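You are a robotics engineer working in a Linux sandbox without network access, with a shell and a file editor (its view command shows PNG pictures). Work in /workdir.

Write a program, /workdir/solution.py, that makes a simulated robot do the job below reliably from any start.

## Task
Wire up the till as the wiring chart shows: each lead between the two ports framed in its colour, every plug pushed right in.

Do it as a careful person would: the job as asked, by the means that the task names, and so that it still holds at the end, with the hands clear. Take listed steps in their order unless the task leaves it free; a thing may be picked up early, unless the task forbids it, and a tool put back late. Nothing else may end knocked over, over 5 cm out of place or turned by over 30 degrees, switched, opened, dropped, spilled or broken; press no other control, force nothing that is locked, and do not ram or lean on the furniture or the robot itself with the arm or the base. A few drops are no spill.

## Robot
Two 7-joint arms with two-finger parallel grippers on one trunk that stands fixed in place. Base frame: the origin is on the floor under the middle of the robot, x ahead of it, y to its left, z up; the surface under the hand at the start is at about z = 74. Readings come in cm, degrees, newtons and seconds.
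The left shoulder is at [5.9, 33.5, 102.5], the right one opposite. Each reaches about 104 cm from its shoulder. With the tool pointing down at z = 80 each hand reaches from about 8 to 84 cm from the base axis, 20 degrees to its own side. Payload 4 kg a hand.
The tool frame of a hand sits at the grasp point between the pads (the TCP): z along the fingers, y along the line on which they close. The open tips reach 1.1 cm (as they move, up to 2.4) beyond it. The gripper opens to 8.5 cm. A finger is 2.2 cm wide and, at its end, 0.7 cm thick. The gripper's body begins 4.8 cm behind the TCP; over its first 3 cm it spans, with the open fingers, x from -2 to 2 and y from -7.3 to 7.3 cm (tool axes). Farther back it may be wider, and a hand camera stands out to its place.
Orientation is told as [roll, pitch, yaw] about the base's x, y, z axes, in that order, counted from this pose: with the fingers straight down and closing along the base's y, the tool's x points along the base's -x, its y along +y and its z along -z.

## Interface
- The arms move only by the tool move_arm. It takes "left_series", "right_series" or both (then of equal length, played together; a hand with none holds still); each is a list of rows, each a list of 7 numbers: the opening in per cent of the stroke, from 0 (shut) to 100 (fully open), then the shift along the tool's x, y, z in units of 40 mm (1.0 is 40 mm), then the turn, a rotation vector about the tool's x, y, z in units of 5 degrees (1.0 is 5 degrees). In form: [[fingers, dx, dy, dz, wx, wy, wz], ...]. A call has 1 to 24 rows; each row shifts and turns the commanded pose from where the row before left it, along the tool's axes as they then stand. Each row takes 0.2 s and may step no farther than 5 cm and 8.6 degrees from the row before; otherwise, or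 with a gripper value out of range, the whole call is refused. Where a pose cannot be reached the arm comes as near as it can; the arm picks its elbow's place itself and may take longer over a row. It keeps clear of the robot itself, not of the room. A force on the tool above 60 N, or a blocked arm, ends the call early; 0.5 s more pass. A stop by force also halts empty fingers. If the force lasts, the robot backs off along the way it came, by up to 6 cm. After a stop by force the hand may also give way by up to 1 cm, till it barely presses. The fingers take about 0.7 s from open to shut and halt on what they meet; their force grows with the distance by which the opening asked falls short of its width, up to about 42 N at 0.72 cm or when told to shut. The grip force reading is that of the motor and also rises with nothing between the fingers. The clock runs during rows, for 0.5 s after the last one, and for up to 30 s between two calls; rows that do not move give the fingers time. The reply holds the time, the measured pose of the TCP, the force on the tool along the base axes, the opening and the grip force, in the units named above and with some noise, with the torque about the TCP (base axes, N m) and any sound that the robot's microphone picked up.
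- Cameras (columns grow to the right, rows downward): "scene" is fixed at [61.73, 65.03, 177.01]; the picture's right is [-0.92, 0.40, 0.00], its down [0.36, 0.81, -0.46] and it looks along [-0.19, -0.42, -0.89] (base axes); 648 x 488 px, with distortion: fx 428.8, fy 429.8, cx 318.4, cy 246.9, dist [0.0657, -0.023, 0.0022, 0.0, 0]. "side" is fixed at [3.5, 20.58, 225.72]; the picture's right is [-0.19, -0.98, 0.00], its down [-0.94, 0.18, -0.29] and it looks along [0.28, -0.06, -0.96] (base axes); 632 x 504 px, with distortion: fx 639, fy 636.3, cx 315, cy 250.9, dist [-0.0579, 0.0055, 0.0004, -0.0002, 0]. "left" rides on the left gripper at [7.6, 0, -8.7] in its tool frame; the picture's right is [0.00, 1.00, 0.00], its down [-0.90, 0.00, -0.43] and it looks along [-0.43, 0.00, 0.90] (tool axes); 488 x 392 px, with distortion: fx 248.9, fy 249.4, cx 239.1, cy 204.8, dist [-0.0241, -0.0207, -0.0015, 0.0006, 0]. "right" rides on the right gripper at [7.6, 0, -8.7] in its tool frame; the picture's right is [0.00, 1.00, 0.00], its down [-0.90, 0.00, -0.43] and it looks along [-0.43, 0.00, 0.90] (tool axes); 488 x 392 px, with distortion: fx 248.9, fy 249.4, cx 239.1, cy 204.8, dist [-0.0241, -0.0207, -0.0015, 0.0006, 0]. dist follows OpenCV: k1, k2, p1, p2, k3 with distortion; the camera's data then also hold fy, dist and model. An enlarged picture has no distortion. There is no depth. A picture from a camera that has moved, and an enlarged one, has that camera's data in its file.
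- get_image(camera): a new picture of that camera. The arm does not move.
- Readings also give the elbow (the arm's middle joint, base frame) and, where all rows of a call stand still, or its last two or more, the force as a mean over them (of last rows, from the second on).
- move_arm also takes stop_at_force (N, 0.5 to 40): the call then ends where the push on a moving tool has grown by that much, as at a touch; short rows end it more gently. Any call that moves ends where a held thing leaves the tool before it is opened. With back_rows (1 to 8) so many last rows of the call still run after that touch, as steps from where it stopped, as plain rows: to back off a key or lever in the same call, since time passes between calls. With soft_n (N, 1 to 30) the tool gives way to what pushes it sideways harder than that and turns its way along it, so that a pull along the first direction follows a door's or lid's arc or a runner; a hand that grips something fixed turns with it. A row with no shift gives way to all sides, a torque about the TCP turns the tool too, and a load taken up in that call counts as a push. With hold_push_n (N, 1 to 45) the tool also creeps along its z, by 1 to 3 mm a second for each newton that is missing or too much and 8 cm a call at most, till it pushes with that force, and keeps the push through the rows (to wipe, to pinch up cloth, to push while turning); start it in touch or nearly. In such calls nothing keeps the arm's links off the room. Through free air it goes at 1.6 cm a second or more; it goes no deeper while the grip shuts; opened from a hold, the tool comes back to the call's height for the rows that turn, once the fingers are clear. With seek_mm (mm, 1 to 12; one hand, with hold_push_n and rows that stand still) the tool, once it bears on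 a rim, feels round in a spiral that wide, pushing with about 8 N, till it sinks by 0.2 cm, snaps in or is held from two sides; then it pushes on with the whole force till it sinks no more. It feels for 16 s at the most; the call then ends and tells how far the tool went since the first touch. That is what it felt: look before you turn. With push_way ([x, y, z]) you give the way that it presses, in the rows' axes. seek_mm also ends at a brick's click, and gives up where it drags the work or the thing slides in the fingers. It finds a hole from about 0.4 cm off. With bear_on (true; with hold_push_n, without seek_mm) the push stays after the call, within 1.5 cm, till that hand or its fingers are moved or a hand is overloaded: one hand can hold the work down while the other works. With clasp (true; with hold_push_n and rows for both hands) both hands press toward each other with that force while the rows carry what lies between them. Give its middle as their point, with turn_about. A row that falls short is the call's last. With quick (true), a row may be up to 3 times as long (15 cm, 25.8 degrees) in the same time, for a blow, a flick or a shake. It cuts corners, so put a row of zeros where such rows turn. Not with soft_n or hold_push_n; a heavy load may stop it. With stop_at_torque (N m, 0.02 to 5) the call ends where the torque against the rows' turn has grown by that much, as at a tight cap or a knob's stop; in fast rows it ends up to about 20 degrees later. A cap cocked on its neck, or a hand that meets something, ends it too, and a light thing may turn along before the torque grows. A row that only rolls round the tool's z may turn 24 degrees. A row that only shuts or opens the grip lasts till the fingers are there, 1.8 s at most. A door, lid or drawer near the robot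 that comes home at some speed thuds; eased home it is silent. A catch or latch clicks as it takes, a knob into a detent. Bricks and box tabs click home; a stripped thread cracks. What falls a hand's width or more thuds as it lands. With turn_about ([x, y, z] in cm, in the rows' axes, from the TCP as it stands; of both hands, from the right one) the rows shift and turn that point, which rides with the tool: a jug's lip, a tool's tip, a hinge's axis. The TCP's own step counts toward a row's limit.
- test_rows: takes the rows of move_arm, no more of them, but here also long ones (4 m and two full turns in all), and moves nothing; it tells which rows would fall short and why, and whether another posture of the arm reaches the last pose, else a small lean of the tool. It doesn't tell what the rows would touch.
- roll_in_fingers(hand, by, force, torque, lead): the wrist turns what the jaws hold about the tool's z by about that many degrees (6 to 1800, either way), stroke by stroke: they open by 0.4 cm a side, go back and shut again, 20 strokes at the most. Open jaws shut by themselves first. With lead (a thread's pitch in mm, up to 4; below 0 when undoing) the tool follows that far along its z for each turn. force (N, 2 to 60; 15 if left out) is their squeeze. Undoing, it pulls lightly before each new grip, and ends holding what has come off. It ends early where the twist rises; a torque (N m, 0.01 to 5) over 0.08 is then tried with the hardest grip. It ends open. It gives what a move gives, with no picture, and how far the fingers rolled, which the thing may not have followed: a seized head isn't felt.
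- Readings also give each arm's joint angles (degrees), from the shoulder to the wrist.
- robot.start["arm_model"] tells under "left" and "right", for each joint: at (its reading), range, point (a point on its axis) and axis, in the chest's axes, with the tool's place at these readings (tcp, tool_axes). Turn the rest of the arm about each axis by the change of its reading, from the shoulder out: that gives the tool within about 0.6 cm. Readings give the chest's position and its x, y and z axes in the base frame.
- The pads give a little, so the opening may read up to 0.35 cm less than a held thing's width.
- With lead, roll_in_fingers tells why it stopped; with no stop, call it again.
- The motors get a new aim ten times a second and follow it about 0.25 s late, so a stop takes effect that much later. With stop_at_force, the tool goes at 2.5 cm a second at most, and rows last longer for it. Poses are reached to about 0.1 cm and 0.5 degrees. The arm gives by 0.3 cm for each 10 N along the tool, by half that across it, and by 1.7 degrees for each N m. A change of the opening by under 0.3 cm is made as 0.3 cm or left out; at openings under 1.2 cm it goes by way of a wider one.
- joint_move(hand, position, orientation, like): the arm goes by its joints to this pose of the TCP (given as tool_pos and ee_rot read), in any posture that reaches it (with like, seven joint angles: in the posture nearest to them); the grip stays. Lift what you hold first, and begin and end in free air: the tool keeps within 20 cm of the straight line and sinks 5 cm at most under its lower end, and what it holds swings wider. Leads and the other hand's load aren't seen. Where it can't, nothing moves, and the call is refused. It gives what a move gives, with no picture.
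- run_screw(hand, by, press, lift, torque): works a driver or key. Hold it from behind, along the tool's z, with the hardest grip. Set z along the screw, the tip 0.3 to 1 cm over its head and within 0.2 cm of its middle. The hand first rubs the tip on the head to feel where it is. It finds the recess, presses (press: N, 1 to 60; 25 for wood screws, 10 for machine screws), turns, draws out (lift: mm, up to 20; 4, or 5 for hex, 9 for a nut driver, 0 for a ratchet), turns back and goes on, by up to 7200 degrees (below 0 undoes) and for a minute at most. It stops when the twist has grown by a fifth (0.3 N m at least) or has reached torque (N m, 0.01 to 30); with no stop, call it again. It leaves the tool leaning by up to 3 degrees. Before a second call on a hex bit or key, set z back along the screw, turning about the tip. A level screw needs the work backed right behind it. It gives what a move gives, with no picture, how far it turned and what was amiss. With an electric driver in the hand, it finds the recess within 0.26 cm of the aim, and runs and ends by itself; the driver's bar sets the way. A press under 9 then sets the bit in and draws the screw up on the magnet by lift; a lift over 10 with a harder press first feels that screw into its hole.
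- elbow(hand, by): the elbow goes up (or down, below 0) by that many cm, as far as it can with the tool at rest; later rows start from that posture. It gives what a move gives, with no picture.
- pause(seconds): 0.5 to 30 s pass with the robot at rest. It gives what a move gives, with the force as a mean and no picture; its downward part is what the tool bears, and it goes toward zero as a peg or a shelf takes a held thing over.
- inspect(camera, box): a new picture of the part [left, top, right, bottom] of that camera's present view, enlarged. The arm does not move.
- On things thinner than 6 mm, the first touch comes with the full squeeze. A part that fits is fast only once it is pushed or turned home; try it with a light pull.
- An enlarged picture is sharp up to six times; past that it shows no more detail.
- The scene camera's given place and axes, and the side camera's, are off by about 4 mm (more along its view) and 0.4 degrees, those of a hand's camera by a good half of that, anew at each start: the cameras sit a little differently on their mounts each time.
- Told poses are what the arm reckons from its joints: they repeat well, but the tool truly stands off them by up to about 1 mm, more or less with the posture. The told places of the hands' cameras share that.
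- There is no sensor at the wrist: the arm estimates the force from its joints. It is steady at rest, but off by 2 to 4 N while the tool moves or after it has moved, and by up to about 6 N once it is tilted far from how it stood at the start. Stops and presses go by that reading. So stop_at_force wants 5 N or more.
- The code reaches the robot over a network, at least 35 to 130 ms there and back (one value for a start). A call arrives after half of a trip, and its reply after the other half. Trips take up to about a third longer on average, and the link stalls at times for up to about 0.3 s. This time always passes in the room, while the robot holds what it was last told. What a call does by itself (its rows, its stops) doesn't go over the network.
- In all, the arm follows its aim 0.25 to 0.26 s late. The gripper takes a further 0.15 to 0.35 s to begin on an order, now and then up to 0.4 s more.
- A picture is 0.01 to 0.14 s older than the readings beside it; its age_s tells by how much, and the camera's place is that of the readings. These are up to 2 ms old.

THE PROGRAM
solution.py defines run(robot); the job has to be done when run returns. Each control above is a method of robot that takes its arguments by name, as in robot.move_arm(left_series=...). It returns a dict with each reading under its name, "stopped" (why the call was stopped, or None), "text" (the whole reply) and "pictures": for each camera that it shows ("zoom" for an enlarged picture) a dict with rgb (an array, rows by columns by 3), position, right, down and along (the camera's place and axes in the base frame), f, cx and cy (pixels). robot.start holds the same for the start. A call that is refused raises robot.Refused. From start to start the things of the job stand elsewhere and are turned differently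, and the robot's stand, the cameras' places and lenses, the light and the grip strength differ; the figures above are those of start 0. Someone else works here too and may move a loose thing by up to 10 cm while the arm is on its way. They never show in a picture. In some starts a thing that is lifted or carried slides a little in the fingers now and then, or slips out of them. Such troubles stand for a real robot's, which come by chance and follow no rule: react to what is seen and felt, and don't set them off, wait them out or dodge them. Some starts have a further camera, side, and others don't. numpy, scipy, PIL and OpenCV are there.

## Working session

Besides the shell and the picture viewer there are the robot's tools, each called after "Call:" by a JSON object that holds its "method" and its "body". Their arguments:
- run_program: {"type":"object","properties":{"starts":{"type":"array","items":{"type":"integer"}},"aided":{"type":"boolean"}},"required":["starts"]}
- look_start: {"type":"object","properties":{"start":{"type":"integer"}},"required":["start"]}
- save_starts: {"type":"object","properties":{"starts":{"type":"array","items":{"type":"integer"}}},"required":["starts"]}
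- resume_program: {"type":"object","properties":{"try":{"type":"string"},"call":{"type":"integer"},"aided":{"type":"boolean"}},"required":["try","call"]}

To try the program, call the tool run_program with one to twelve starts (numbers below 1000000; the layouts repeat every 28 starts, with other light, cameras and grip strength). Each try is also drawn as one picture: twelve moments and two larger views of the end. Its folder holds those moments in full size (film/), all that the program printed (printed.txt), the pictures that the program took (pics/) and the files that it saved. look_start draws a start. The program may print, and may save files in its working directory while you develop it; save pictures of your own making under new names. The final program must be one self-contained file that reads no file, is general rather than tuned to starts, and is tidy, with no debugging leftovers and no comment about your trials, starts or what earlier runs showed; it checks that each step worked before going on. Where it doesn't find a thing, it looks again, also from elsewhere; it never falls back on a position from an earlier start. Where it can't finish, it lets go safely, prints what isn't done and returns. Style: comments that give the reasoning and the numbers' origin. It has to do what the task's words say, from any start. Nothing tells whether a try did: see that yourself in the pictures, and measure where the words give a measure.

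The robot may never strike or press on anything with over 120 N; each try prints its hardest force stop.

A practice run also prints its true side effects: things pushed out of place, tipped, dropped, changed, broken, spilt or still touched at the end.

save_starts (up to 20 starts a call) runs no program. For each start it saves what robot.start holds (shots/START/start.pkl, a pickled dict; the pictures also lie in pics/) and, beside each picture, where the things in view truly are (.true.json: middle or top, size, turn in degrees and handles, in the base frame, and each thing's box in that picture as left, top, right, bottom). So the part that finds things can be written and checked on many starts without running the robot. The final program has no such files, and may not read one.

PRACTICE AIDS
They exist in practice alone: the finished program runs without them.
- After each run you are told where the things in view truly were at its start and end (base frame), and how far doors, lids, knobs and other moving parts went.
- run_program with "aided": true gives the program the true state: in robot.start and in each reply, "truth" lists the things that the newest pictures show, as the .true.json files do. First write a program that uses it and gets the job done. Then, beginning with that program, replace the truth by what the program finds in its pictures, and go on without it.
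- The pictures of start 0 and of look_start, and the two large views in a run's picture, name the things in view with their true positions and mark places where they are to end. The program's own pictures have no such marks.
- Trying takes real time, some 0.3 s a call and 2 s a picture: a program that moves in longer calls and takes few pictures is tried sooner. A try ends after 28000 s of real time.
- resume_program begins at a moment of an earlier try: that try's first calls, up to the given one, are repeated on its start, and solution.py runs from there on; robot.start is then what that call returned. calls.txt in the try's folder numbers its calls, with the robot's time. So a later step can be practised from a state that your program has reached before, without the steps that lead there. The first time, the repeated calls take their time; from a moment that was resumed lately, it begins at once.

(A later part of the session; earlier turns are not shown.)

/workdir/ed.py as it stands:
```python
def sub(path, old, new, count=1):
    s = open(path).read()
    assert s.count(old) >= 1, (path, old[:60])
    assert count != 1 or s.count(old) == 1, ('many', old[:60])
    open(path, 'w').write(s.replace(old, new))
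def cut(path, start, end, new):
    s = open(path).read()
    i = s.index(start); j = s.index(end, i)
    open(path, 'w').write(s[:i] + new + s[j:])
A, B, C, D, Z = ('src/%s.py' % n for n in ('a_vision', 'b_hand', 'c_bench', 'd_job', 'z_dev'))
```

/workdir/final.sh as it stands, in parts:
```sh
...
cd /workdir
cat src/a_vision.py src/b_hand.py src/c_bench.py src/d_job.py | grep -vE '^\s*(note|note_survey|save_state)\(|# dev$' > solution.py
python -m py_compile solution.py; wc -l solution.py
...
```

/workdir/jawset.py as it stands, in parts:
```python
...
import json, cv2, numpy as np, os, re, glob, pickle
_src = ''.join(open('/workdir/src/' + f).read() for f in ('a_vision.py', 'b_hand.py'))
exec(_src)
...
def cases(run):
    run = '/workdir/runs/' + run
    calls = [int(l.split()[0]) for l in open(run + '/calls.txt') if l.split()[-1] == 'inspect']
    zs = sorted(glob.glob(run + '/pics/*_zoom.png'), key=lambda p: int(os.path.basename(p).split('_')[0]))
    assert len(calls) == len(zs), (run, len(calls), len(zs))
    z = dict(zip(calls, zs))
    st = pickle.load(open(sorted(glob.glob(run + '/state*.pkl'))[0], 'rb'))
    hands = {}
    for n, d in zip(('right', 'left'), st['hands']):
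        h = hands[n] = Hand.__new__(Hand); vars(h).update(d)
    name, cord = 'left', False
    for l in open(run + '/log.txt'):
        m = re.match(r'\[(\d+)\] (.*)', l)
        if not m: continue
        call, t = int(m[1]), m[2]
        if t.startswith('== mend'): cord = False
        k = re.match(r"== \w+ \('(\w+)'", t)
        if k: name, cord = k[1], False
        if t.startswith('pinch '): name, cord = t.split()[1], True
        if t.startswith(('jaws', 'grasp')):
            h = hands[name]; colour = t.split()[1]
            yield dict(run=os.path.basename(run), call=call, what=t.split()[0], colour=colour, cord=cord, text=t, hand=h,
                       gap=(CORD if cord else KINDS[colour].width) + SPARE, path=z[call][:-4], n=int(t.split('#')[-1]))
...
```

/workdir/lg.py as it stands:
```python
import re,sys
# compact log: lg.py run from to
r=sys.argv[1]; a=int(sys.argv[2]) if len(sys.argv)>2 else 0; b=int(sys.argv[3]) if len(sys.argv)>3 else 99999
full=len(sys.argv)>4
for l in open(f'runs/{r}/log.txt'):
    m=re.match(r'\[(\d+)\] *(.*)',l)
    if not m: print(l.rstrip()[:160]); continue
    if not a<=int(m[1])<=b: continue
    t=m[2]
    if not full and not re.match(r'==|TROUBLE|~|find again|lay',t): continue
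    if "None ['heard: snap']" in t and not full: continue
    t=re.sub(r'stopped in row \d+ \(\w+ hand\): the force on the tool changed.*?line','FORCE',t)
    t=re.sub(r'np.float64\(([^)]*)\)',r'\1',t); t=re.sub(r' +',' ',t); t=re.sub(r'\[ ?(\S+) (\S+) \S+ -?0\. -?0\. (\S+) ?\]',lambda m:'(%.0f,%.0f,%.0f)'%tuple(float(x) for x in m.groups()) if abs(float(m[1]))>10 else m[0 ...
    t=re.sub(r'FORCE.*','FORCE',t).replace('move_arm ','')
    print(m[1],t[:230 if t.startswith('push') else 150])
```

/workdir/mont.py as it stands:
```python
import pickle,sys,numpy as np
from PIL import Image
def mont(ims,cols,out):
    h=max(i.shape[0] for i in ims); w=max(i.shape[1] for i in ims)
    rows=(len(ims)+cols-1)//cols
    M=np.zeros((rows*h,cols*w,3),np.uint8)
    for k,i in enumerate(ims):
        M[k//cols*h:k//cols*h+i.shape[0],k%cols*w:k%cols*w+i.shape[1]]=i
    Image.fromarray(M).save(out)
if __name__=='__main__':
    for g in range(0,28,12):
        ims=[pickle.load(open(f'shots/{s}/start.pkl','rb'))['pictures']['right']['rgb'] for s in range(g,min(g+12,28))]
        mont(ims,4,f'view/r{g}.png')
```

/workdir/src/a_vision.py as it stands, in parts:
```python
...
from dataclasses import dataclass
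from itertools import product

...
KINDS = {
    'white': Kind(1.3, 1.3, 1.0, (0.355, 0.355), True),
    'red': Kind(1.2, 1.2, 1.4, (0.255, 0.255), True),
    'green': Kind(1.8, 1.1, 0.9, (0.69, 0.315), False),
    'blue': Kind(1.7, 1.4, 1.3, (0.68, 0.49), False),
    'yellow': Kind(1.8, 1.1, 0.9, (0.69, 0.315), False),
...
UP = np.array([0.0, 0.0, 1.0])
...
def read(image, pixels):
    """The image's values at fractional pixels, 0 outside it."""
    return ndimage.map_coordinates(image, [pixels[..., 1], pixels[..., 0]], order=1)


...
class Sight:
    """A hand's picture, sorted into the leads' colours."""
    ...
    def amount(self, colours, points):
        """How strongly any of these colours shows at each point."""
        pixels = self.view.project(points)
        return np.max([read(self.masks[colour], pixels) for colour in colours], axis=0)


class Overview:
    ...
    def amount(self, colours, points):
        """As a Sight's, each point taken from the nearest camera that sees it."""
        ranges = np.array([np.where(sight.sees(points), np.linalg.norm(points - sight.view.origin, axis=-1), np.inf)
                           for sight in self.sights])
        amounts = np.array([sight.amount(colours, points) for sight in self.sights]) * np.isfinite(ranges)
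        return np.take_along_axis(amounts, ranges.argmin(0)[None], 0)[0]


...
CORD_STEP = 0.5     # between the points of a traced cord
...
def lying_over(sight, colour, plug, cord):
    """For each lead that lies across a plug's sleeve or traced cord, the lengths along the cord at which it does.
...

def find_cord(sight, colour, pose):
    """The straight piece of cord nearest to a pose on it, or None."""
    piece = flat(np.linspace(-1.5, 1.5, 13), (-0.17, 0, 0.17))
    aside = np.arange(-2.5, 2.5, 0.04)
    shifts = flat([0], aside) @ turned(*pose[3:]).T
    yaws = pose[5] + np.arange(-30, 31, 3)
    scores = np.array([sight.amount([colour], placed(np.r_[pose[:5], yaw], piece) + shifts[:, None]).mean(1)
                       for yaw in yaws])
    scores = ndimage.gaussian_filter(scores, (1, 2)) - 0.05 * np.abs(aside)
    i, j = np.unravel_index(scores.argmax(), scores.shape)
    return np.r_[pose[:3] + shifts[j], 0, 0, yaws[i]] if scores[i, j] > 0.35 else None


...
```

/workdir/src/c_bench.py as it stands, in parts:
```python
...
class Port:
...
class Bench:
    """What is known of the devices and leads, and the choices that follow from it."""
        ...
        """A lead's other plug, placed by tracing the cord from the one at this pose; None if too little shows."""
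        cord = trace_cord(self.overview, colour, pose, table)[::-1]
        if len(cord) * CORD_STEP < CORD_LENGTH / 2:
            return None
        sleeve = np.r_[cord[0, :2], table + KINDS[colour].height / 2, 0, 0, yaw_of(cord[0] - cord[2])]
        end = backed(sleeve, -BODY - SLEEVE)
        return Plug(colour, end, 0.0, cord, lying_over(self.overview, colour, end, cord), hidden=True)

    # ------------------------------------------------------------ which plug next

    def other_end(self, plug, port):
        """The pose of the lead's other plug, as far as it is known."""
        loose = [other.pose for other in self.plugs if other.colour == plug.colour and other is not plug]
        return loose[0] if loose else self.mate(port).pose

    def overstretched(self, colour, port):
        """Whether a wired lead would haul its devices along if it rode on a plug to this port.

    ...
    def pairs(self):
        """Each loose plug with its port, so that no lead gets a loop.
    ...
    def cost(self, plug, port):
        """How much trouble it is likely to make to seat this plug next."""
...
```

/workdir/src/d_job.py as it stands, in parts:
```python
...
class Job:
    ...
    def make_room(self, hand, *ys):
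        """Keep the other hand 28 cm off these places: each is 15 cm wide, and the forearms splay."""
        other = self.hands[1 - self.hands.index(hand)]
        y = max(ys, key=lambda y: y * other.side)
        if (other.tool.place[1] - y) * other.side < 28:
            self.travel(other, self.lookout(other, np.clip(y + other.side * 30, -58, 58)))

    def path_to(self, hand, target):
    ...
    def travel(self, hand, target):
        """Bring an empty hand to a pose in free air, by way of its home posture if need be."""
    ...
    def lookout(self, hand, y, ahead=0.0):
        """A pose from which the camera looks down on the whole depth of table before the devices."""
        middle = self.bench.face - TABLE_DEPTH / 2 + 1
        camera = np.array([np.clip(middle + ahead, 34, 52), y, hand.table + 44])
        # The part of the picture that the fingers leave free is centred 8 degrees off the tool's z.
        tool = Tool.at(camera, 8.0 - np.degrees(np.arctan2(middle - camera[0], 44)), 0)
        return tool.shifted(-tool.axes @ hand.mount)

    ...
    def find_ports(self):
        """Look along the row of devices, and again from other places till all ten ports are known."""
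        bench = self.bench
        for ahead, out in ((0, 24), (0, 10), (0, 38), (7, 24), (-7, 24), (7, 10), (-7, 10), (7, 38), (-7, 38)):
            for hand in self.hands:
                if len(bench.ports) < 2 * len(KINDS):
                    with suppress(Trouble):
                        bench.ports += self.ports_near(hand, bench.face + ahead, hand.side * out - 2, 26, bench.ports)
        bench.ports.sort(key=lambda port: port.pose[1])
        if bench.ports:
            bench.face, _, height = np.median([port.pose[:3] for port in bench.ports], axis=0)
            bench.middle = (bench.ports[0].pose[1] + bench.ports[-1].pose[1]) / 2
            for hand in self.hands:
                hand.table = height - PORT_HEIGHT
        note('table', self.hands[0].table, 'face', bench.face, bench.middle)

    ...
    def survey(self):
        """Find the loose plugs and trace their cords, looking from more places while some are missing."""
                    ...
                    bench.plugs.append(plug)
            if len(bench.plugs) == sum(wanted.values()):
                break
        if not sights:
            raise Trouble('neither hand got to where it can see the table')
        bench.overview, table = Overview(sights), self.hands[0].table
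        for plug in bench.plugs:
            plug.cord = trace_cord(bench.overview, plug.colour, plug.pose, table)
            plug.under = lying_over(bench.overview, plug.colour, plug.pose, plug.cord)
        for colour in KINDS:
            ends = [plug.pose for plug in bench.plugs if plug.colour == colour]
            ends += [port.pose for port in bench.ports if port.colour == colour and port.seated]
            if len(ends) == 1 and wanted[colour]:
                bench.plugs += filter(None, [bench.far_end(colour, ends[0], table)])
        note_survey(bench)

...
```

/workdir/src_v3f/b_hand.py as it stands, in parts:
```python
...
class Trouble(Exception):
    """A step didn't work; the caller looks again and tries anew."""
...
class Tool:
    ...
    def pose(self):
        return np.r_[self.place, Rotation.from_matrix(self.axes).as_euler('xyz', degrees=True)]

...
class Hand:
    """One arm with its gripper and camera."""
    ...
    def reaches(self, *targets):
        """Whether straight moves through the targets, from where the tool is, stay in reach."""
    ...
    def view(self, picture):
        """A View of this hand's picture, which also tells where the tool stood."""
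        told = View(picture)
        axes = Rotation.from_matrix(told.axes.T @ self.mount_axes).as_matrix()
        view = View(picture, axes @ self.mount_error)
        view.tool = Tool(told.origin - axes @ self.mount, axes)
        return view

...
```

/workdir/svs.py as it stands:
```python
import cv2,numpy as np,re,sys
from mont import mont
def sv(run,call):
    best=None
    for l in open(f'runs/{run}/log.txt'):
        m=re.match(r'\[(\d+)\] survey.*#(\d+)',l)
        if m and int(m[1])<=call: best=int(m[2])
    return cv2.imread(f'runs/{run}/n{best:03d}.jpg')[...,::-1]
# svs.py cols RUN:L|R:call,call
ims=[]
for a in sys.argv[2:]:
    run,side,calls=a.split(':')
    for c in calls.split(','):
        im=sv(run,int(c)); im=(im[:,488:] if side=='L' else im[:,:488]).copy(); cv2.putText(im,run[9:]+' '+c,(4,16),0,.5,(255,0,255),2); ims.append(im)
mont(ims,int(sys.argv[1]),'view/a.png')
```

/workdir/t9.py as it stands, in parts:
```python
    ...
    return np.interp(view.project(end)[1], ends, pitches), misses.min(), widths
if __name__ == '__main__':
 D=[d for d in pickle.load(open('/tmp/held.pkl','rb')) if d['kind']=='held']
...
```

View /workdir/view/a.png

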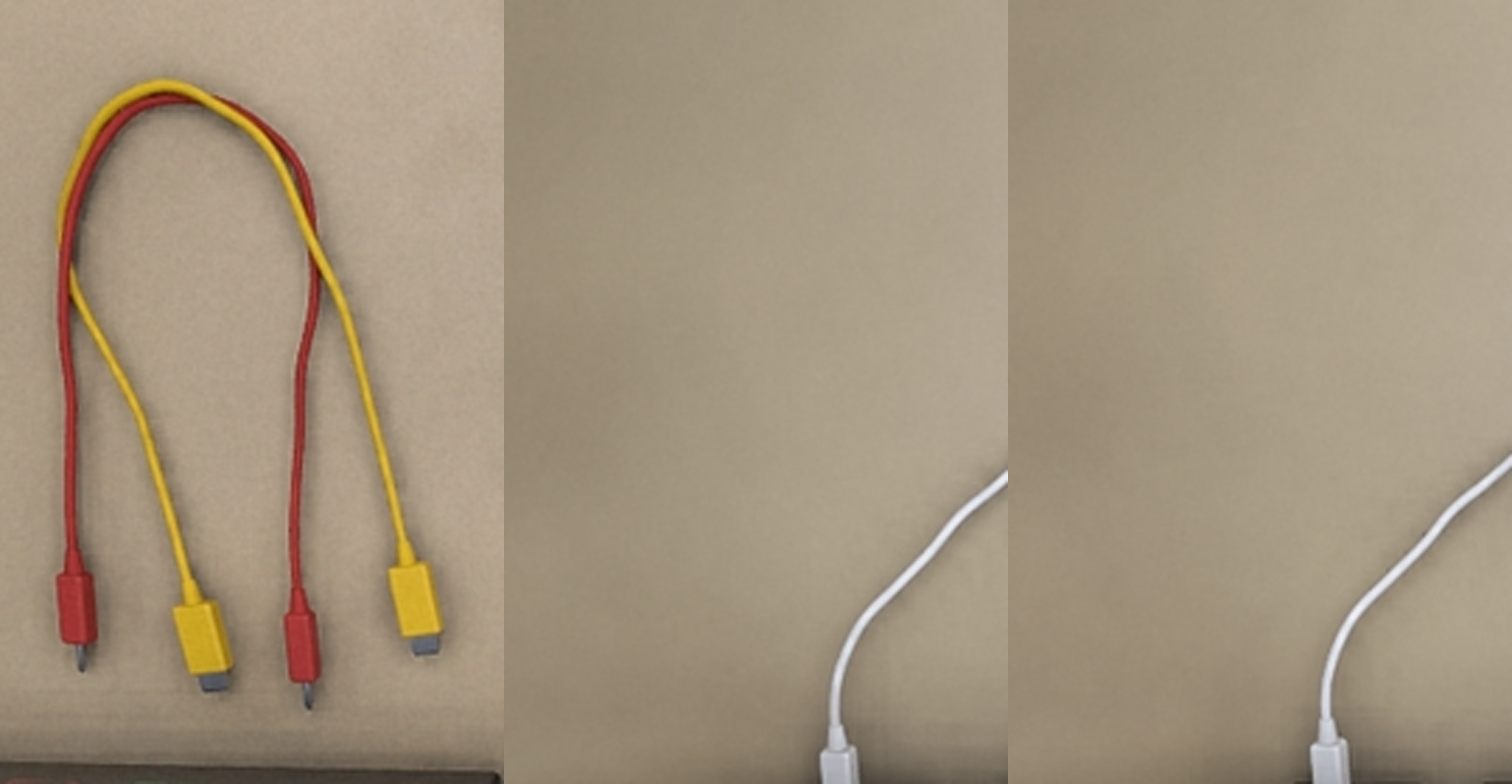

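```bash
cd /workdir && cat > t_weave.py <<'EOF'
import json, cv2, numpy as np, os, re, glob, pickle, sys
from multiprocessing import Pool
exec(''.join(open('/workdir/src/' + f).read() for f in ('a_vision.py', 'b_hand.py', 'c_bench.py', 'd_job.py')))
note = lambda *a, **k: None
def pic(p):
    d = json.load(open(p + '.json')); d['rgb'] = cv2.imread(p + '.png')[..., ::-1]; return d
def load(run, which=0):
    """Bench after the which-th survey of a dev run."""
    run = '/workdir/runs/' + run
    calls = [int(l.split()[0]) for l in open(run + '/calls.txt') if l.split()[-1] == 'inspect']
    zs = sorted(glob.glob(run + '/pics/*_zoom.png'), key=lambda p: int(os.path.basename(p).split('_')[0]))
    line = [l for l in open(run + '/log.txt') if ' survey ' in l][which]
    call, n = int(line[1:line.index(']')]), int(line.split()[2])
    z = [p for c, p in zip(calls, zs) if c <= call][-n:]
    st = pickle.load(open([s for s in sorted(glob.glob(run + '/state*.pkl')) if int(s[-8:-4]) < call][-1], 'rb'))
    job = Job.__new__(Job); job.hands = []
    for d, side in zip(st['hands'], (-1, 1)):
        h = Hand.__new__(Hand); vars(h).update(d); h.side = side; job.hands.append(h)
    job.bench = Bench(st['face']); job.bench.middle = st['middle']; job.bench.ports = [Port(**p) for p in st['ports']]
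    pics = iter(z)
    def sight(h):
        def f(*a):
            try: return Sight(h.view(pic(next(pics)[:-4])), h.white)
            except StopIteration: raise Trouble()
        return f
    for h in job.hands: h.sight = sight(h)
    job.make_room = job.travel = job.lookout = lambda *a: None
    job.survey()
    return job.bench
note_survey = lambda b: None
def cached(run, which=0):
    f = '/tmp/bench_%s_%d.pkl' % (run, which)
    if os.path.exists(f): return pickle.load(open(f, 'rb'))
    b = load(run, which); pickle.dump(b, open(f, 'wb')); return b
def cross(sight, p, q):
    a, b = p.cord[:, None, :2], q.cord[None, :, :2]
    if len(p.cord) < 2 or len(q.cord) < 2: return []
    u, v, w = np.diff(a, axis=0), np.diff(b, axis=1), b[:, :-1] - a[:-1]
    cr = lambda s, t: s[..., 0] * t[..., 1] - s[..., 1] * t[..., 0]
    d = cr(u, v) + 1e-12; s, t = cr(w, v) / d, cr(w, u) / d
    out = []
    for i, j in zip(*np.nonzero((s >= 0) & (s < 1) & (t >= 0) & (t < 1))):
        pt = p.cord[i] + s[i, j] * (p.cord[i + 1] - p.cord[i])
        out.append((i * .5, float(sight.amount([p.colour], pt[None])[0] - sight.amount([q.colour], pt[None])[0])))
    return out
def one(run):
    b = cached(run); out = []
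    for i, p in enumerate(b.plugs):
        for q in b.plugs:
            if list(KINDS).index(p.colour) < list(KINDS).index(q.colour):
                c = cross(b.overview, p, q)
                if c: out.append((p.colour[0] + '%.0f' % p.pose[1], q.colour[0] + '%.0f' % q.pose[1], ' '.join('%.0f:%+.1f' % x for x in c), len({x[1] > 0 for x in c}) > 1))
    return run, out
if __name__ == '__main__':
    runs = sorted((os.path.basename(p) for g in sys.argv[1:] for p in glob.glob('/workdir/runs/' + g)), key=lambda r: int(r.split('start')[1]) % 28)
    with Pool(2) as pool:
        for run, out in pool.imap(one, runs):
            print(int(run.split('start')[1]) % 28, run, len(out), 'pairs;', ' | '.join('%s-%s %s' % o[:3] for o in out if o[3]))
EOF
timeout 570 python t_weave.py '040_*' '042_*' '034_*' '030_start165' 2>&1 | cut -c1-260
```

```text
1 034_start169 4 pairs; g-11-y4 10:-0.9 13:+0.7 | g-11-y12 10:-0.9 13:+0.8
2 034_start170 4 pairs; 
3 034_start171 4 pairs; 
4 040_start200 8 pairs; w-30-g-21 6:-0.7 23:+0.8 | w-30-g-13 6:-0.7 22:+0.8 | w-37-g-21 20:+0.8 36:-0.7 | w-37-g-13 20:+0.8 36:-0.7
5 040_start201 12 pairs; r2-g-5 8:-0.4 22:+0.8 30:-0.7 | r2-g-15 8:-0.6 22:+0.8 30:-0.6 | r-6-g-5 12:-0.7 20:+0.8 34:-0.4 | r-6-g-15 12:-0.6 20:+0.8 34:-0.7 | w-15-r2 4:+0.7 18:-0.9 | w-15-r-6 4:+0.7 18:-0.9 | w-24-r2 26:-0.9 38:+0.7 | w-24-r-6 26:-0.9 38:+0.7
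5 034_start173 10 pairs; r2-g-15 8:-0.7 22:+0.9 30:-0.6 | r-6-g-15 11:-0.7 20:+0.9 34:-0.8 | w-24-r2 25:-1.0 38:+0.7 | w-24-r-6 25:-1.0 38:+0.7 | w-15-r2 4:+0.7 18:-1.0 | w-15-r-6 4:+0.7 18:-1.0
6 040_start202 4 pairs; w-39-g-14 26:+0.7 31:-0.7 | w-39-g-24 26:+0.7 31:-0.7 | w-29-g-14 11:-0.6 16:+0.7 | w-29-g-24 11:-0.6 16:+0.7
6 034_start174 4 pairs; w-39-g-14 26:+0.7 31:-0.6 | w-39-g-24 26:+0.7 31:-0.6 | w-29-g-14 11:-0.6 16:+0.7 | w-29-g-24 11:-0.6 16:+0.7
7 040_start203 4 pairs; 
8 040_start204 0 pairs; 
9 040_start205 0 pairs; 
10 040_start206 8 pairs; r-6-y0 4:+0.8 17:-0.8 33:-0.7 | r-6-y10 4:+0.8 17:-0.8 33:-0.7 | r4-y0 9:-0.7 25:-0.8 38:+0.8 | r4-y10 9:-0.7 25:-0.8 38:+0.8
10 034_start178 8 pairs; r-6-y-0 4:+0.9 17:-0.9 33:-0.7 | r-6-y10 4:+0.9 17:-0.8 33:-0.7 | r4-y-0 9:-0.7 25:-0.9 37:+0.9 | r4-y10 9:-0.7 25:-0.8 37:+0.9
11 040_start207 8 pairs; 
12 040_start208 7 pairs; 
13 040_start209 8 pairs; 
14 040_start210 4 pairs; 
15 040_start211 0 pairs; 
16 042_start212 2 pairs; 
17 042_start213 6 pairs; 
17 034_start185 6 pairs; 
18 042_start214 4 pairs; 
19 042_start215 4 pairs; r-2-g-20 24:-0.7 32:+0.9 | r-2-g-29 24:-0.7 32:+0.9 | r-12-g-20 10:+0.9 18:-0.7 | r-12-g-29 9:+0.9 18:-0.7
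19 034_start187 4 pairs; r-2-g-20 24:-0.7 32:+0.9 | r-2-g-29 24:-0.7 32:+0.9 | r-12-g-20 9:+0.9 18:-0.7 | r-12-g-29 9:+0.9 18:-0.7
20 042_start216 6 pairs; 
21 042_start217 12 pairs; r-0-g-6 4:+0.9 18:-0.6 | r-0-g-12 4:+0.9 18:-0.5 | r10-g-6 24:-0.7 37:+1.0 | r10-g-12 24:-0.6 37:+0.9 | g-6-y6 8:-0.7 24:+0.8 | g-6-y17 8:-0.7 24:+0.8 | g-12-y6 18:+0.8 34:-0.9 | g-12-y17 18:+0.8 33:-0.8
21 034_start189 12 pairs; r0-g-6 4:+1.0 18:-0.7 | r0-g-12 4:+1.0 18:-0.7 | r10-g-6 24:-0.7 38:+1.0 | r10-g-12 24:-0.7 38:+1.0 | g-6-y6 8:-0.8 25:+0.8 | g-6-y17 8:-0.8 25:+0.8 | g-12-y6 17:+0.8 34:-0.7 | g-12-y17 17:+0.7 34:-0.8
22 042_start218 8 pairs; 
22 034_start190 8 pairs; 
23 042_start219 12 pairs; r1-y16 24:+0.5 32:-0.6 | r1-y25 24:+0.5 32:-0.6 | r10-y16 10:-0.6 18:+0.6 | r10-y25 10:-0.6 18:+0.6 | b43-y16 24:-0.6 28:+0.4 | b43-y25 24:-0.6 28:+0.4 | b34-y16 13:+0.4 18:-0.6 | b34-y25 13:+0.4 18:-0.6
23 034_start191 12 pairs; r1-y16 23:+0.8 31:-0.7 | r1-y25 23:+0.8 32:-0.7 | r10-y16 10:-0.7 18:+0.8 | r10-y25 10:-0.7 18:+0.8 | b43-y16 24:-0.8 29:+0.9 | b43-y25 24:-0.8 28:+0.8 | b34-y16 13:+0.8 18:-0.7 | b34-y25 13:+0.8 18:-0.7
24 042_start220 4 pairs; 
25 042_start221 4 pairs; r-4-y1 10:+0.8 21:-0.9 28:-0.7 | r-4-y11 11:+0.7 21:-0.8 28:-0.7 | r6-y1 14:-0.7 21:-0.9 31:+0.7 | r6-y11 14:-0.7 21:-0.9 31:+0.7
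25 034_start193 4 pairs; 
25 030_start165 4 pairs; r-4-y2 11:+0.5 21:-0.9 28:-0.7 | r-4-y11 11:+0.6 21:-0.9 28:-0.7 | r6-y2 14:-0.7 20:-0.8 31:+0.4 | r6-y11 14:-0.7 20:-0.8 31:+0.6
26 042_start222 4 pairs; 
27 042_start223 8 pairs; 
```

```bash
cd /workdir && for r in 040_start206 034_start178; do python lg.py $r | cut -c1-110; grep costs runs/$r/log.txt | head -7 | cut -c1-130; done; python - <<'EOF'
from t_weave import *
b=cached('034_start193')
ims=[]
for p in b.plugs:
    for q in b.plugs:
        if p.colour=='red' and q.colour=='yellow': print(cross(b.overview,p,q), p.under, q.under)
EOF
python svs.py 2 040_start206:L:40 040_start206:R:40 034_start193:L:40 030_start165:L:40
```

```text
48 == white ('right', -12.0, True) (57,-48,0) (65,-49,-8) 
93 == green ('right', -12.0, True) (60,-33,24) (66,-30,2) 
141 == green ('right', -12.0, True) (56,-24,24) (66,-10,3) 
184 == white ('right', -12.0, True) (56,-38,6) (66,-21,3) 
225 == blue ('left', -12.0, True) (50,16,-6) (66,-4,3) 
275 == blue ('left', -12.0, True) (51,27,72) (65,14,-2) 
325 == yellow ('left', -12.0, True) (57,10,24) (65,27,0) 
368 == drag red (58,-2,-42) hidden False hooks {'blue': 9.9, 'yellow': 5.4} grips 6 first False 
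400 == yellow ('left', -12.0, True) (56,7,-30) (67,2,0) 
443 == drag red (54,3,-60) hidden False hooks {'yellow': 4.2} grips 12 first False 
475 == drag red (50,18,-72) hidden False hooks {'yellow': -0.5} grips 12 first False 
506 == drag red (54,18,-78) hidden False hooks {'yellow': 1.1} grips 12 first False 
546 TROUBLE the right arm fell short 
561 TROUBLE the right arm fell short 
576 TROUBLE the right arm fell short 
591 TROUBLE the right arm fell short 
606 TROUBLE the right arm fell short 
621 TROUBLE the right arm fell short 
636 TROUBLE the right arm fell short 
651 TROUBLE the right arm fell short 
666 TROUBLE the right arm fell short 
675 == red ('left', -12.0, True) (51,29,-54) (67,-15,-0) 
722 == red ('right', -12.0, True) (47,16,84) (66,-40,0) 
[47] costs w-48:0.8 w-38:2.8 r-6:31.0y r4:45.2y g-33:3.8wb g-24:3.8wb b16:4.4 b26:21.6 y0:19.4r y10:12.1r 
[92] costs w-38:10.9 r-6:31.0y r4:45.2y g-33:2.3w g-24:2.3w b16:4.4 b26:21.6 y0:19.4r y10:12.1r 
[138] costs w-38:10.9 r-6:29.0y r4:45.2y g-24:-0.3 b16:4.4 b26:21.6 y0:19.4r y10:12.1r 
[183] costs w-38:-0.1 r-6:26.9y r4:45.2y b16:4.6 b26:21.6 y0:19.2r y10:12.1r 
[224] costs r-6:25.2y r4:45.2y b16:4.6 b26:21.6 y0:19.3r y10:12.1r 
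[274] costs r-6:30.7by r4:47.2by b27:8.6 y0:21.4rb y10:11.9rb 
[324] costs r-6:25.2by r4:45.7by y0:19.9rb y10:8.4rb 
43 == white ('right', -12.0, True) (57,-48,0) (66,-49,-8) 
90 == green ('right', -12.0, True) (60,-33,24) (66,-30,2) 
136 == green ('right', -12.0, True) (56,-24,24) (66,-10,3) 
176 == white ('right', -12.0, True) (57,-38,6) (67,-21,3) 
219 == blue ('left', -12.0, True) (50,16,-6) (66,-4,3) 
269 == blue ('left', -12.0, True) (51,26,66) (65,14,-2) 
319 == yellow ('left', -12.0, True) (57,10,24) (65,27,0) 
363 == drag red (58,-3,-42) hidden False hooks {'blue': 10.100000000000001, 'yellow': 5.7} grips 6 first False
393 == yellow ('left', -12.0, True) (51,4,-54) (66,1,1) 
439 == drag red (49,10,-30) hidden False hooks {'blue': -0.8} grips 0 first False 
471 == red ('right', -12.0, True) (42,14,-30) (67,-40,-0) 
518 == red ('right', -12.0, True) (50,-2,72) (67,-15,-0) 
[42] costs w-48:0.8 w-38:2.8 r-6:31.0y r4:45.2y g-33:3.9wb g-24:3.9wb b16:4.8 b26:21.6 y-0:19.4r y10:12.2r 
[89] costs w-38:10.9 r-6:31.0y r4:45.2y g-33:2.4w g-24:2.4w b16:4.7 b26:21.6 y-0:19.4r y10:12.3r 
[133] costs w-38:10.9 r-6:29.1y r4:45.2y g-24:-0.1 b16:4.8 b26:21.6 y-0:19.4r y10:12.2r 
[175] costs w-38:-0.1 r-6:27.0y r4:45.2y b16:4.9 b26:21.6 y-0:19.3r y10:12.3r 
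[218] costs r-6:25.2y r4:45.2y b16:4.9 b26:21.6 y-0:19.2r y10:12.2r 
[268] costs r-6:30.7by r4:47.2by b26:8.6 y-0:21.4rb y10:11.9rb 
[318] costs r-6:25.2by r4:45.7by y-0:19.9rb y10:8.4rb 
[(np.float64(11.0), -0.2032465636730194), (np.float64(21.0), -0.8100318908691406), (np.float64(28.0), -0.6567782163619995)] {'yellow': array([21. , 21.1, 21.2, 21.3, 21.4, 21.5, 21.6, 28.1, 28.2, 28.3, 28.4,
       28.5, 28.6, 28.7])} {}
[(np.float64(11.0), -0.18716290593147278), (np.float64(21.0), -0.8170215487480164), (np.float64(28.5), -0.7033988833427429)] {'yellow': array([21. , 21.1, 21.2, 21.3, 21.4, 21.5, 21.6, 28.1, 28.2, 28.3, 28.4,
       28.5, 28.6, 28.7])} {}
[(np.float64(14.0), -0.6786451935768127), (np.float64(20.5), -0.7855344414710999), (np.float64(31.0), -0.24481278657913208)] {'yellow': array([13.7, 13.8, 13.9, 14. , 14.1, 14.2, 14.3, 14.4, 20.7, 20.8, 20.9,
       21. , 21.1, 21.2, 21.3])} {}
[(np.float64(13.5), -0.7189003229141235), (np.float64(21.0), -0.7851202487945557), (np.float64(31.0), -0.07126685976982117)] {'yellow': array([13.7, 13.8, 13.9, 14. , 14.1, 14.2, 14.3, 14.4, 20.7, 20.8, 20.9,
       21. , 21.1, 21.2, 21.3])} {}Traceback (most recent call last):
  File "/workdir/svs.py", line 14, in <module>
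    im=sv(run,int(c)); im=(im[:,488:] if side=='L' else im[:,:488]).copy(); cv2.putText(im,run[9:]+' '+c,(4,16),0,.5,(255,0,255),2); ims.append(im)
  File "/workdir/svs.py", line 8, in sv
    return cv2.imread(f'runs/{run}/n{best:03d}.jpg')[...,::-1]
                                    ^^^^^^^^^^
TypeError: unsupported format string passed to NoneType.__format__
```

View /workdir/view/a.png

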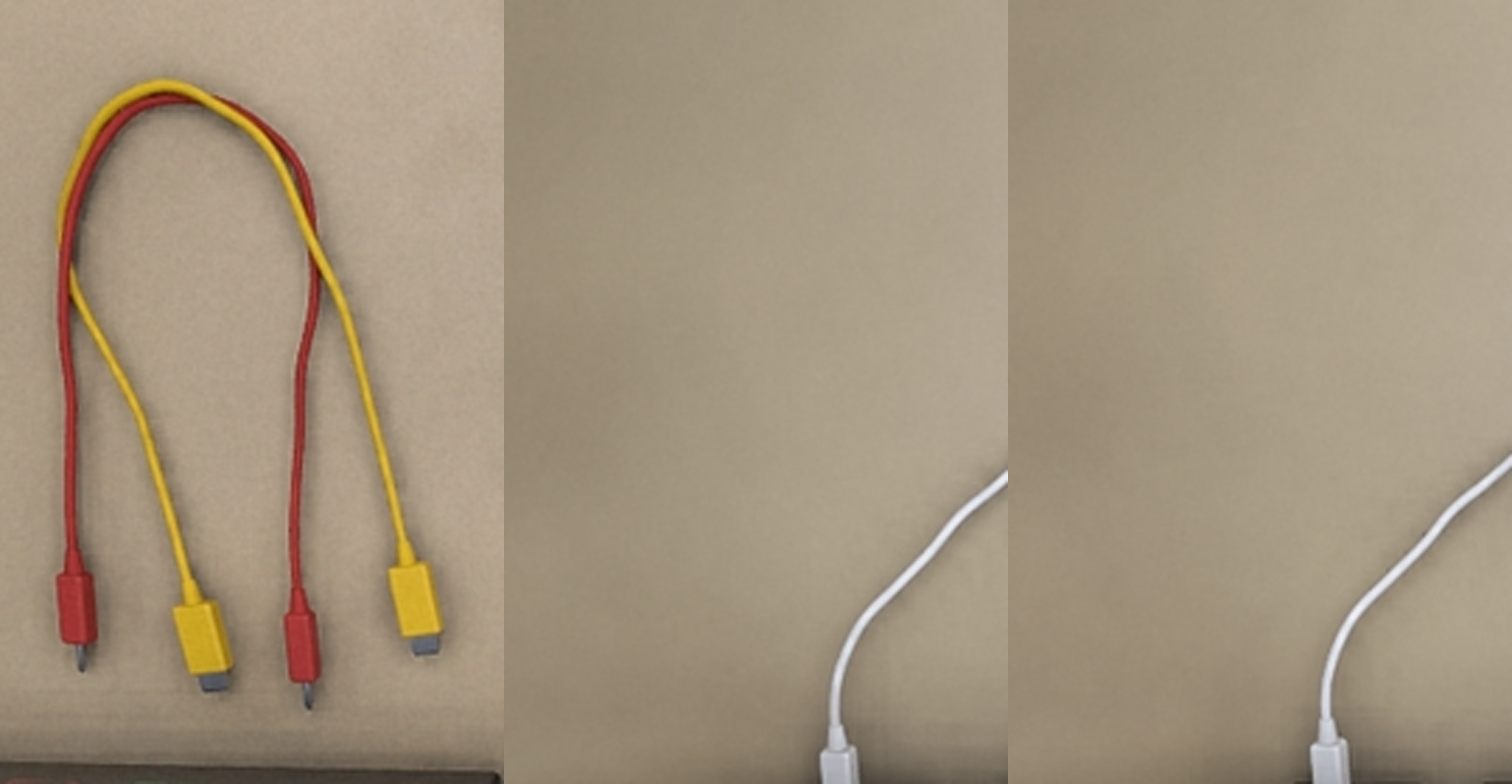

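```bash
cd /workdir && python lg.py 040_start206 535 580 full | cut -c1-200; python lg.py 040_start206 660 680 full | cut -c1-200; sed -n 532,562p runs/040_start206/calls.txt | awk '{printf "%s:%s ", $1, $4}'; echo; grep -l "fell short" runs/0[34]*/log.txt | while read f; do echo $f $(grep -c "fell short" $f); done; python - <<'EOF'
import cv2,numpy as np,glob
fs=sorted(glob.glob('runs/040_start206/film/*')); print([f.split('/')[-1] for f in fs])
EOF
```

```text
537 survey 2 r(46,24,-66|1.1|14) r(51,29,-54|1.1|10) #93
537 costs r24:9.4 r29:25.4 
546 TROUBLE the right arm fell short 
552 survey 2 r(46,24,-66|1.1|15) r(51,29,-54|1.1|10) #94
552 costs r24:11.4 r29:25.4 
561 TROUBLE the right arm fell short 
567 survey 2 r(46,24,-66|1.1|14) r(51,29,-54|1.1|10) #95
567 costs r24:13.4 r29:25.4 
576 TROUBLE the right arm fell short 
666 TROUBLE the right arm fell short 
672 survey 2 r(46,24,-66|1.1|14) r(51,29,-54|1.1|10) #102
672 costs r24:27.4 r29:25.4 
675 == red ('left', -12.0, True) (51,29,-54) (67,-15,-0) 
680 close red (51,29,-56) 1.00 moved 0.07 1.53 [0.0, 0.0, 0.0, 0.0] #103
532:test_rows 533:move_arm 534:inspect 535:test_rows 536:move_arm 537:inspect 538:test_rows 539:joint_move 540:move_arm 541:test_rows 542:test_rows 543:test_rows 544:test_rows 545:joint_move 546:move_arm 547:test_rows 548:move_arm 549:inspect 550:test_rows 551:move_arm 552:inspect 553:test_rows 554:joint_move 555:move_arm 556:test_rows 557:test_rows 558:test_rows 559:test_rows 560:joint_move 561:move_arm 562:test_rows 
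runs/030_start158/log.txt 1
runs/034_start171/log.txt 5
runs/034_start193/log.txt 1
runs/039_start193/log.txt 1
runs/040_start206/log.txt 9
runs/042_start214/log.txt 1
['00_0s.png', '01_35s.png', '02_76s.png', '03_124s.png', '04_179s.png', '05_248s.png', '06_342s.png', '07_471s.png', '08_614s.png', '09_764s.png', '10_904s.png', '11_1022s.png']
```

View /workdir/runs/040_start206/film.png

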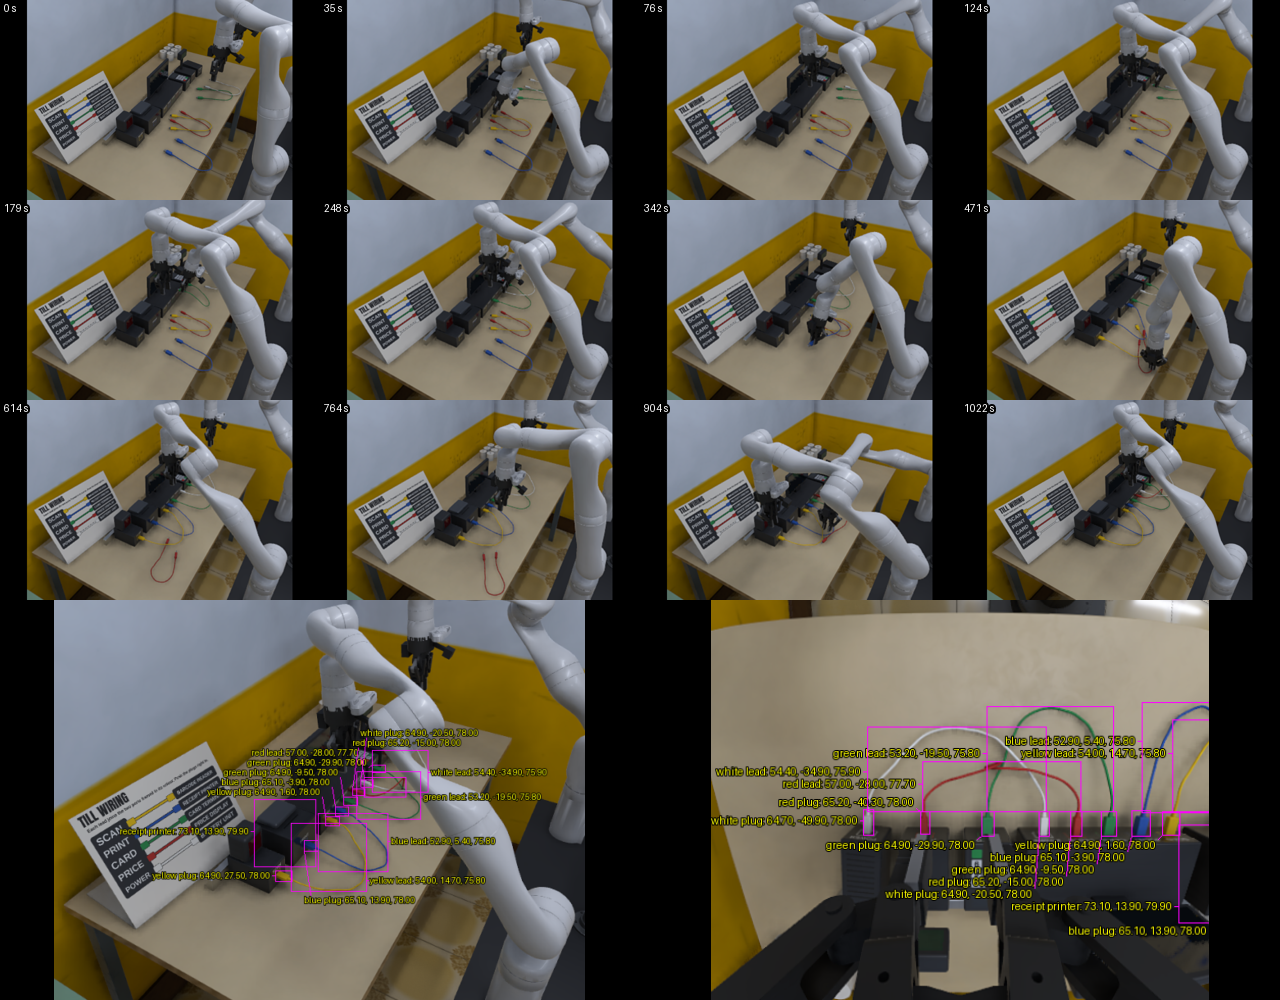

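```bash
cd /workdir && python - <<'EOF'
from ed import *
sub(D, '''        """Keep the other hand 28 cm off these places: each is 15 cm wide, and the forearms splay."""
''', '''        """Keep the other hand 28 cm off these places, if it can get there: each is 15 cm wide, and the forearms splay.

        If it can't, the arms still keep clear of each other, and reaches() tells.
        """
''')
sub(D, """            self.travel(other, self.lookout(other, np.clip(y + other.side * 30, -58, 58)))
""", """            with suppress(Trouble):
                self.travel(other, self.lookout(other, np.clip(y + other.side * 30, -58, 58)))
""")
sub(A, '''def find_cord(sight, colour, pose):''', '''def thinnest(sight, colour, cord, index):
    """How much of a cord's width shows where it shows least, within 1.5 cm of one of its points."""
    steps = np.clip(index + np.arange(-1.5, 1.51, 0.1) / CORD_STEP, 0, len(cord) - 1)
    points, run = (np.stack([np.interp(steps, np.arange(len(cord)), column) for column in line.T], 1)
                   for line in (cord, np.gradient(cord, axis=0) / CORD_STEP))
    lanes = points + np.arange(-0.4, 0.41, 0.1)[:, None, None] * np.cross(UP, run)
    widths = sight.amount([colour], lanes).sum(0)
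    return widths.min() / (widths.max() + 0.1)


def crossings(sight, colour, cord, other, its_cord):
    """The lengths along a traced cord at which it crosses another, each with whether it is on top there."""
    def sides(line, points):
        run, off = np.diff(line, axis=0)[:, None], points - line[:-1, None]
        return run[..., 0] * off[..., 1] > run[..., 1] * off[..., 0]

    # Two pieces cross where each has the other's ends on its two sides.
    met = np.diff(sides(cord, its_cord), axis=1) & np.diff(sides(its_cord, cord), axis=1).T
    return [(i * CORD_STEP, thinnest(sight, colour, cord, i + 0.5) > thinnest(sight, other, its_cord, j + 0.5))
            for i, j in zip(*np.nonzero(met))]


def find_cord(sight, colour, pose):''')
sub(A, "from itertools import product", "from itertools import permutations, product")
sub(C, '''    # ------------------------------------------------------------ which plug next
''', '''    def unweave(self):
        """Where two loose leads each lie over the other, settle which is on top, if either is.

        Two crossings of one kind in a row slip off each other when the cord is drawn straight.
        """
        for plug, other in permutations(self.plugs, 2):
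            if plug.colour == other.colour:
                continue
            places, left = crossings(self.overview, plug.colour, plug.cord, other.colour, other.cord), []
            for length, on_top in places:
                left = left[:-1] if left and left[-1][1] == on_top else left + [(length, on_top)]
            if len(left) == 1 and len({on_top for _, on_top in places}) == 2:
                length, on_top = left[0]
                plug.under.pop(other.colour, None)
                if not on_top:
                    plug.under[other.colour] = np.array([length])

    # ------------------------------------------------------------ which plug next
''')
sub(D, """            plug.under = lying_over(bench.overview, plug.colour, plug.pose, plug.cord)
""", """            plug.under = lying_over(bench.overview, plug.colour, plug.pose, plug.cord)
        bench.unweave()
""")
EOF
cat > t_w2.py <<'EOF'
from t_weave import *
runs = sorted((os.path.basename(p) for g in sys.argv[1:] for p in glob.glob('/workdir/runs/' + g)), key=lambda r: int(r.split('start')[1]) % 28)
for run in runs:
    b = cached(run); diffs = []; low = 9
    for p, q in permutations(b.plugs, 2):
        if p.colour != q.colour:
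            old = cross(b.overview, p, q); new = crossings(b.overview, p.colour, p.cord, q.colour, q.cord)
            if [x[1] > 0 for x in old] != [x[1] for x in new]: diffs.append((p.colour[0], q.colour[0], [(float(a), round(c, 1)) for a, c in old], [bool(x[1]) for x in new]))
    costs = lambda: ' '.join('%s%.0f:%.1f%s' % (p.colour[0], p.pose[1], b.cost(p, q), ''.join(c[0] for c in p.under)) for p, q in b.pairs())
    c0 = costs(); b.unweave(); c1 = costs()
    if diffs: print(run, 'DIFF', diffs[:2])
    if c0 != c1: print(int(run.split('start')[1]) % 28, run, '\n  ', c0, '\n  ', c1)
EOF
timeout 570 python t_w2.py '040_*' '042_*' '034_*' '030_start165' 2>&1 | cut -c1-260
```

```text
10 040_start206 
   w-48:0.8 w-38:2.8 r-6:31.0y r4:45.2y g-33:3.8wb g-24:3.8wb b16:4.4 b26:21.6 y0:19.4r y10:12.1r 
   w-48:0.8 w-38:2.8 r-6:8.5 r4:22.7 g-33:3.8wb g-24:3.8wb b16:4.4 b26:21.6 y0:19.4r y10:12.1r
10 034_start178 
   w-48:0.8 w-38:2.8 r-6:31.0y r4:45.2y g-33:3.9wb g-24:3.9wb b16:4.8 b26:21.6 y-0:19.4r y10:12.2r 
   w-48:0.8 w-38:2.8 r-6:8.5 r4:22.7 g-33:3.9wb g-24:3.9wb b16:4.8 b26:21.6 y-0:19.4r y10:12.2r
25 042_start221 
   w-42:1.2 w-33:3.2 r-4:26.4y r6:44.4y g-20:0.5 g-11:3.7 b35:5.3 b43:22.4 y1:38.2r y11:11.2r 
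   w-42:1.2 w-33:3.2 r-4:3.9 r6:21.9 g-20:0.5 g-11:3.7 b35:5.3 b43:22.4 y1:38.2r y11:11.2r
034_start193 DIFF [('r', 'y', [(11.0, -0.2), (21.0, -0.8), (28.0, -0.7)], [True, False, False]), ('r', 'y', [(11.0, -0.2), (21.0, -0.8), (28.5, -0.7)], [True, False, False])]
25 034_start193 
   w-42:1.2 w-32:3.2 r-4:26.4y r6:44.4y g-19:0.4 g-10:3.3 b35:5.6 b43:22.4 y2:21.7 y11:3.7 
   w-42:1.2 w-32:3.2 r-4:3.9 r6:21.9 g-19:0.4 g-10:3.3 b35:5.6 b43:22.4 y2:38.2r y11:11.2r
25 030_start165 
   w-42:1.2 w-32:3.2 r-4:26.4y r6:44.4y g-19:0.5 g-10:3.4 b35:5.4 b43:22.4 y2:21.7 y11:3.7 
   w-42:1.2 w-32:3.2 r-4:3.9 r6:21.9 g-19:0.5 g-10:3.4 b35:5.4 b43:22.4 y2:38.2r y11:11.2r
042_start222 DIFF [('r', 'g', [(13.0, 0.1)], [False]), ('r', 'g', [(13.0, 0.0)], [False])]
```

```bash
cd /workdir && python lg.py 042_start215 | cut -c1-120; grep costs runs/042_start215/log.txt | head -8 | cut -c1-130; grep " survey " runs/042_start215/log.txt | awk '{printf "%s ", $1}'
```

```text
45 == yellow ('left', -12.0, True) (43,4,12) (51,6,0) 
89 == white ('right', -12.0, True) (46,-46,24) (50,-45,-3) 
136 == yellow ('left', -12.0, True) (40,14,12) (50,31,-1) 
181 == green ('right', -12.0, True) (41,-29,-24) (51,-26,-1) 
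224 == blue ('left', -12.0, True) (37,20,-24) (51,1,-0) 
267 == blue ('left', -12.0, True) (44,31,36) (51,19,-4) 
319 == green ('right', -12.0, True) (44,-20,-24) (51,-5,-0) 
363 == white ('right', -12.0, True) (42,-37,12) (51,-16,-1) 
405 == red ('right', -12.0, True) (43,-2,12) (51,-35,-1) 
456 == drag red (49,-2,30) hidden False hooks {} grips 0 first False 
495 == drag red (46,-1,48) hidden False hooks {} grips 0 first False 
575 == red None (46,-1,48) (51,-11,-1) 
575 == drag red (46,3,78) hidden True hooks {'blue': -0.7} grips 0 first False 
667 == drag red (46,-1,48) hidden False hooks {} grips 0 first False 
773 == red None (46,-1,48) (51,-11,-1) 
773 == drag red (47,3,74) hidden True hooks {'blue': -0.7} grips 0 first False 
870 == drag red (46,-1,48) hidden False hooks {} grips 0 first False 
941 == drag red (45,-2,54) hidden False hooks {} grips 0 first False 
987 == red ('right', -20.0, True) (44,-3,54) (51,-11,-1) 
[44] costs w-46:1.1 w-37:4.0 r-12:4.7g r-2:23.1g g-29:2.4r g-20:4.4r b20:4.5 b29:21.4 y4:0.9 y14:2.9 
[88] costs w-46:1.1 w-37:4.2 r-12:4.7g r-2:23.1g g-29:2.4r g-20:4.4r b20:2.6 b29:21.4 y14:1.9 
[135] costs w-37:12.3 r-12:5.0g r-2:23.1g g-29:2.4r g-20:4.4r b20:2.6 b29:21.4 y14:1.9 
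[180] costs w-37:12.2 r-12:4.9g r-2:23.1g g-29:2.4r g-20:4.4r b20:2.6y b29:21.5y 
[223] costs w-37:12.3 r-12:4.2g r-2:23.1g g-20:3.2r b20:2.6y b29:21.5y 
[266] costs w-37:12.3 r-12:4.2g r-2:23.1g g-20:3.2r b31:-0.4y 
[316] costs w-37:12.4 r-12:4.2g r-2:23.1g g-20:3.2r 
[362] costs w-37:0.1 r-2:3.3g r-1:22.6g 
[44] [88] [135] [180] [223] [266] [316] [362] [402] [456] [495] [667] [870] [941] [984] 
```

```bash
cd /workdir && python svs.py 2 042_start215:R:223,316,362,456,495,984
```

```text
(no output)
```

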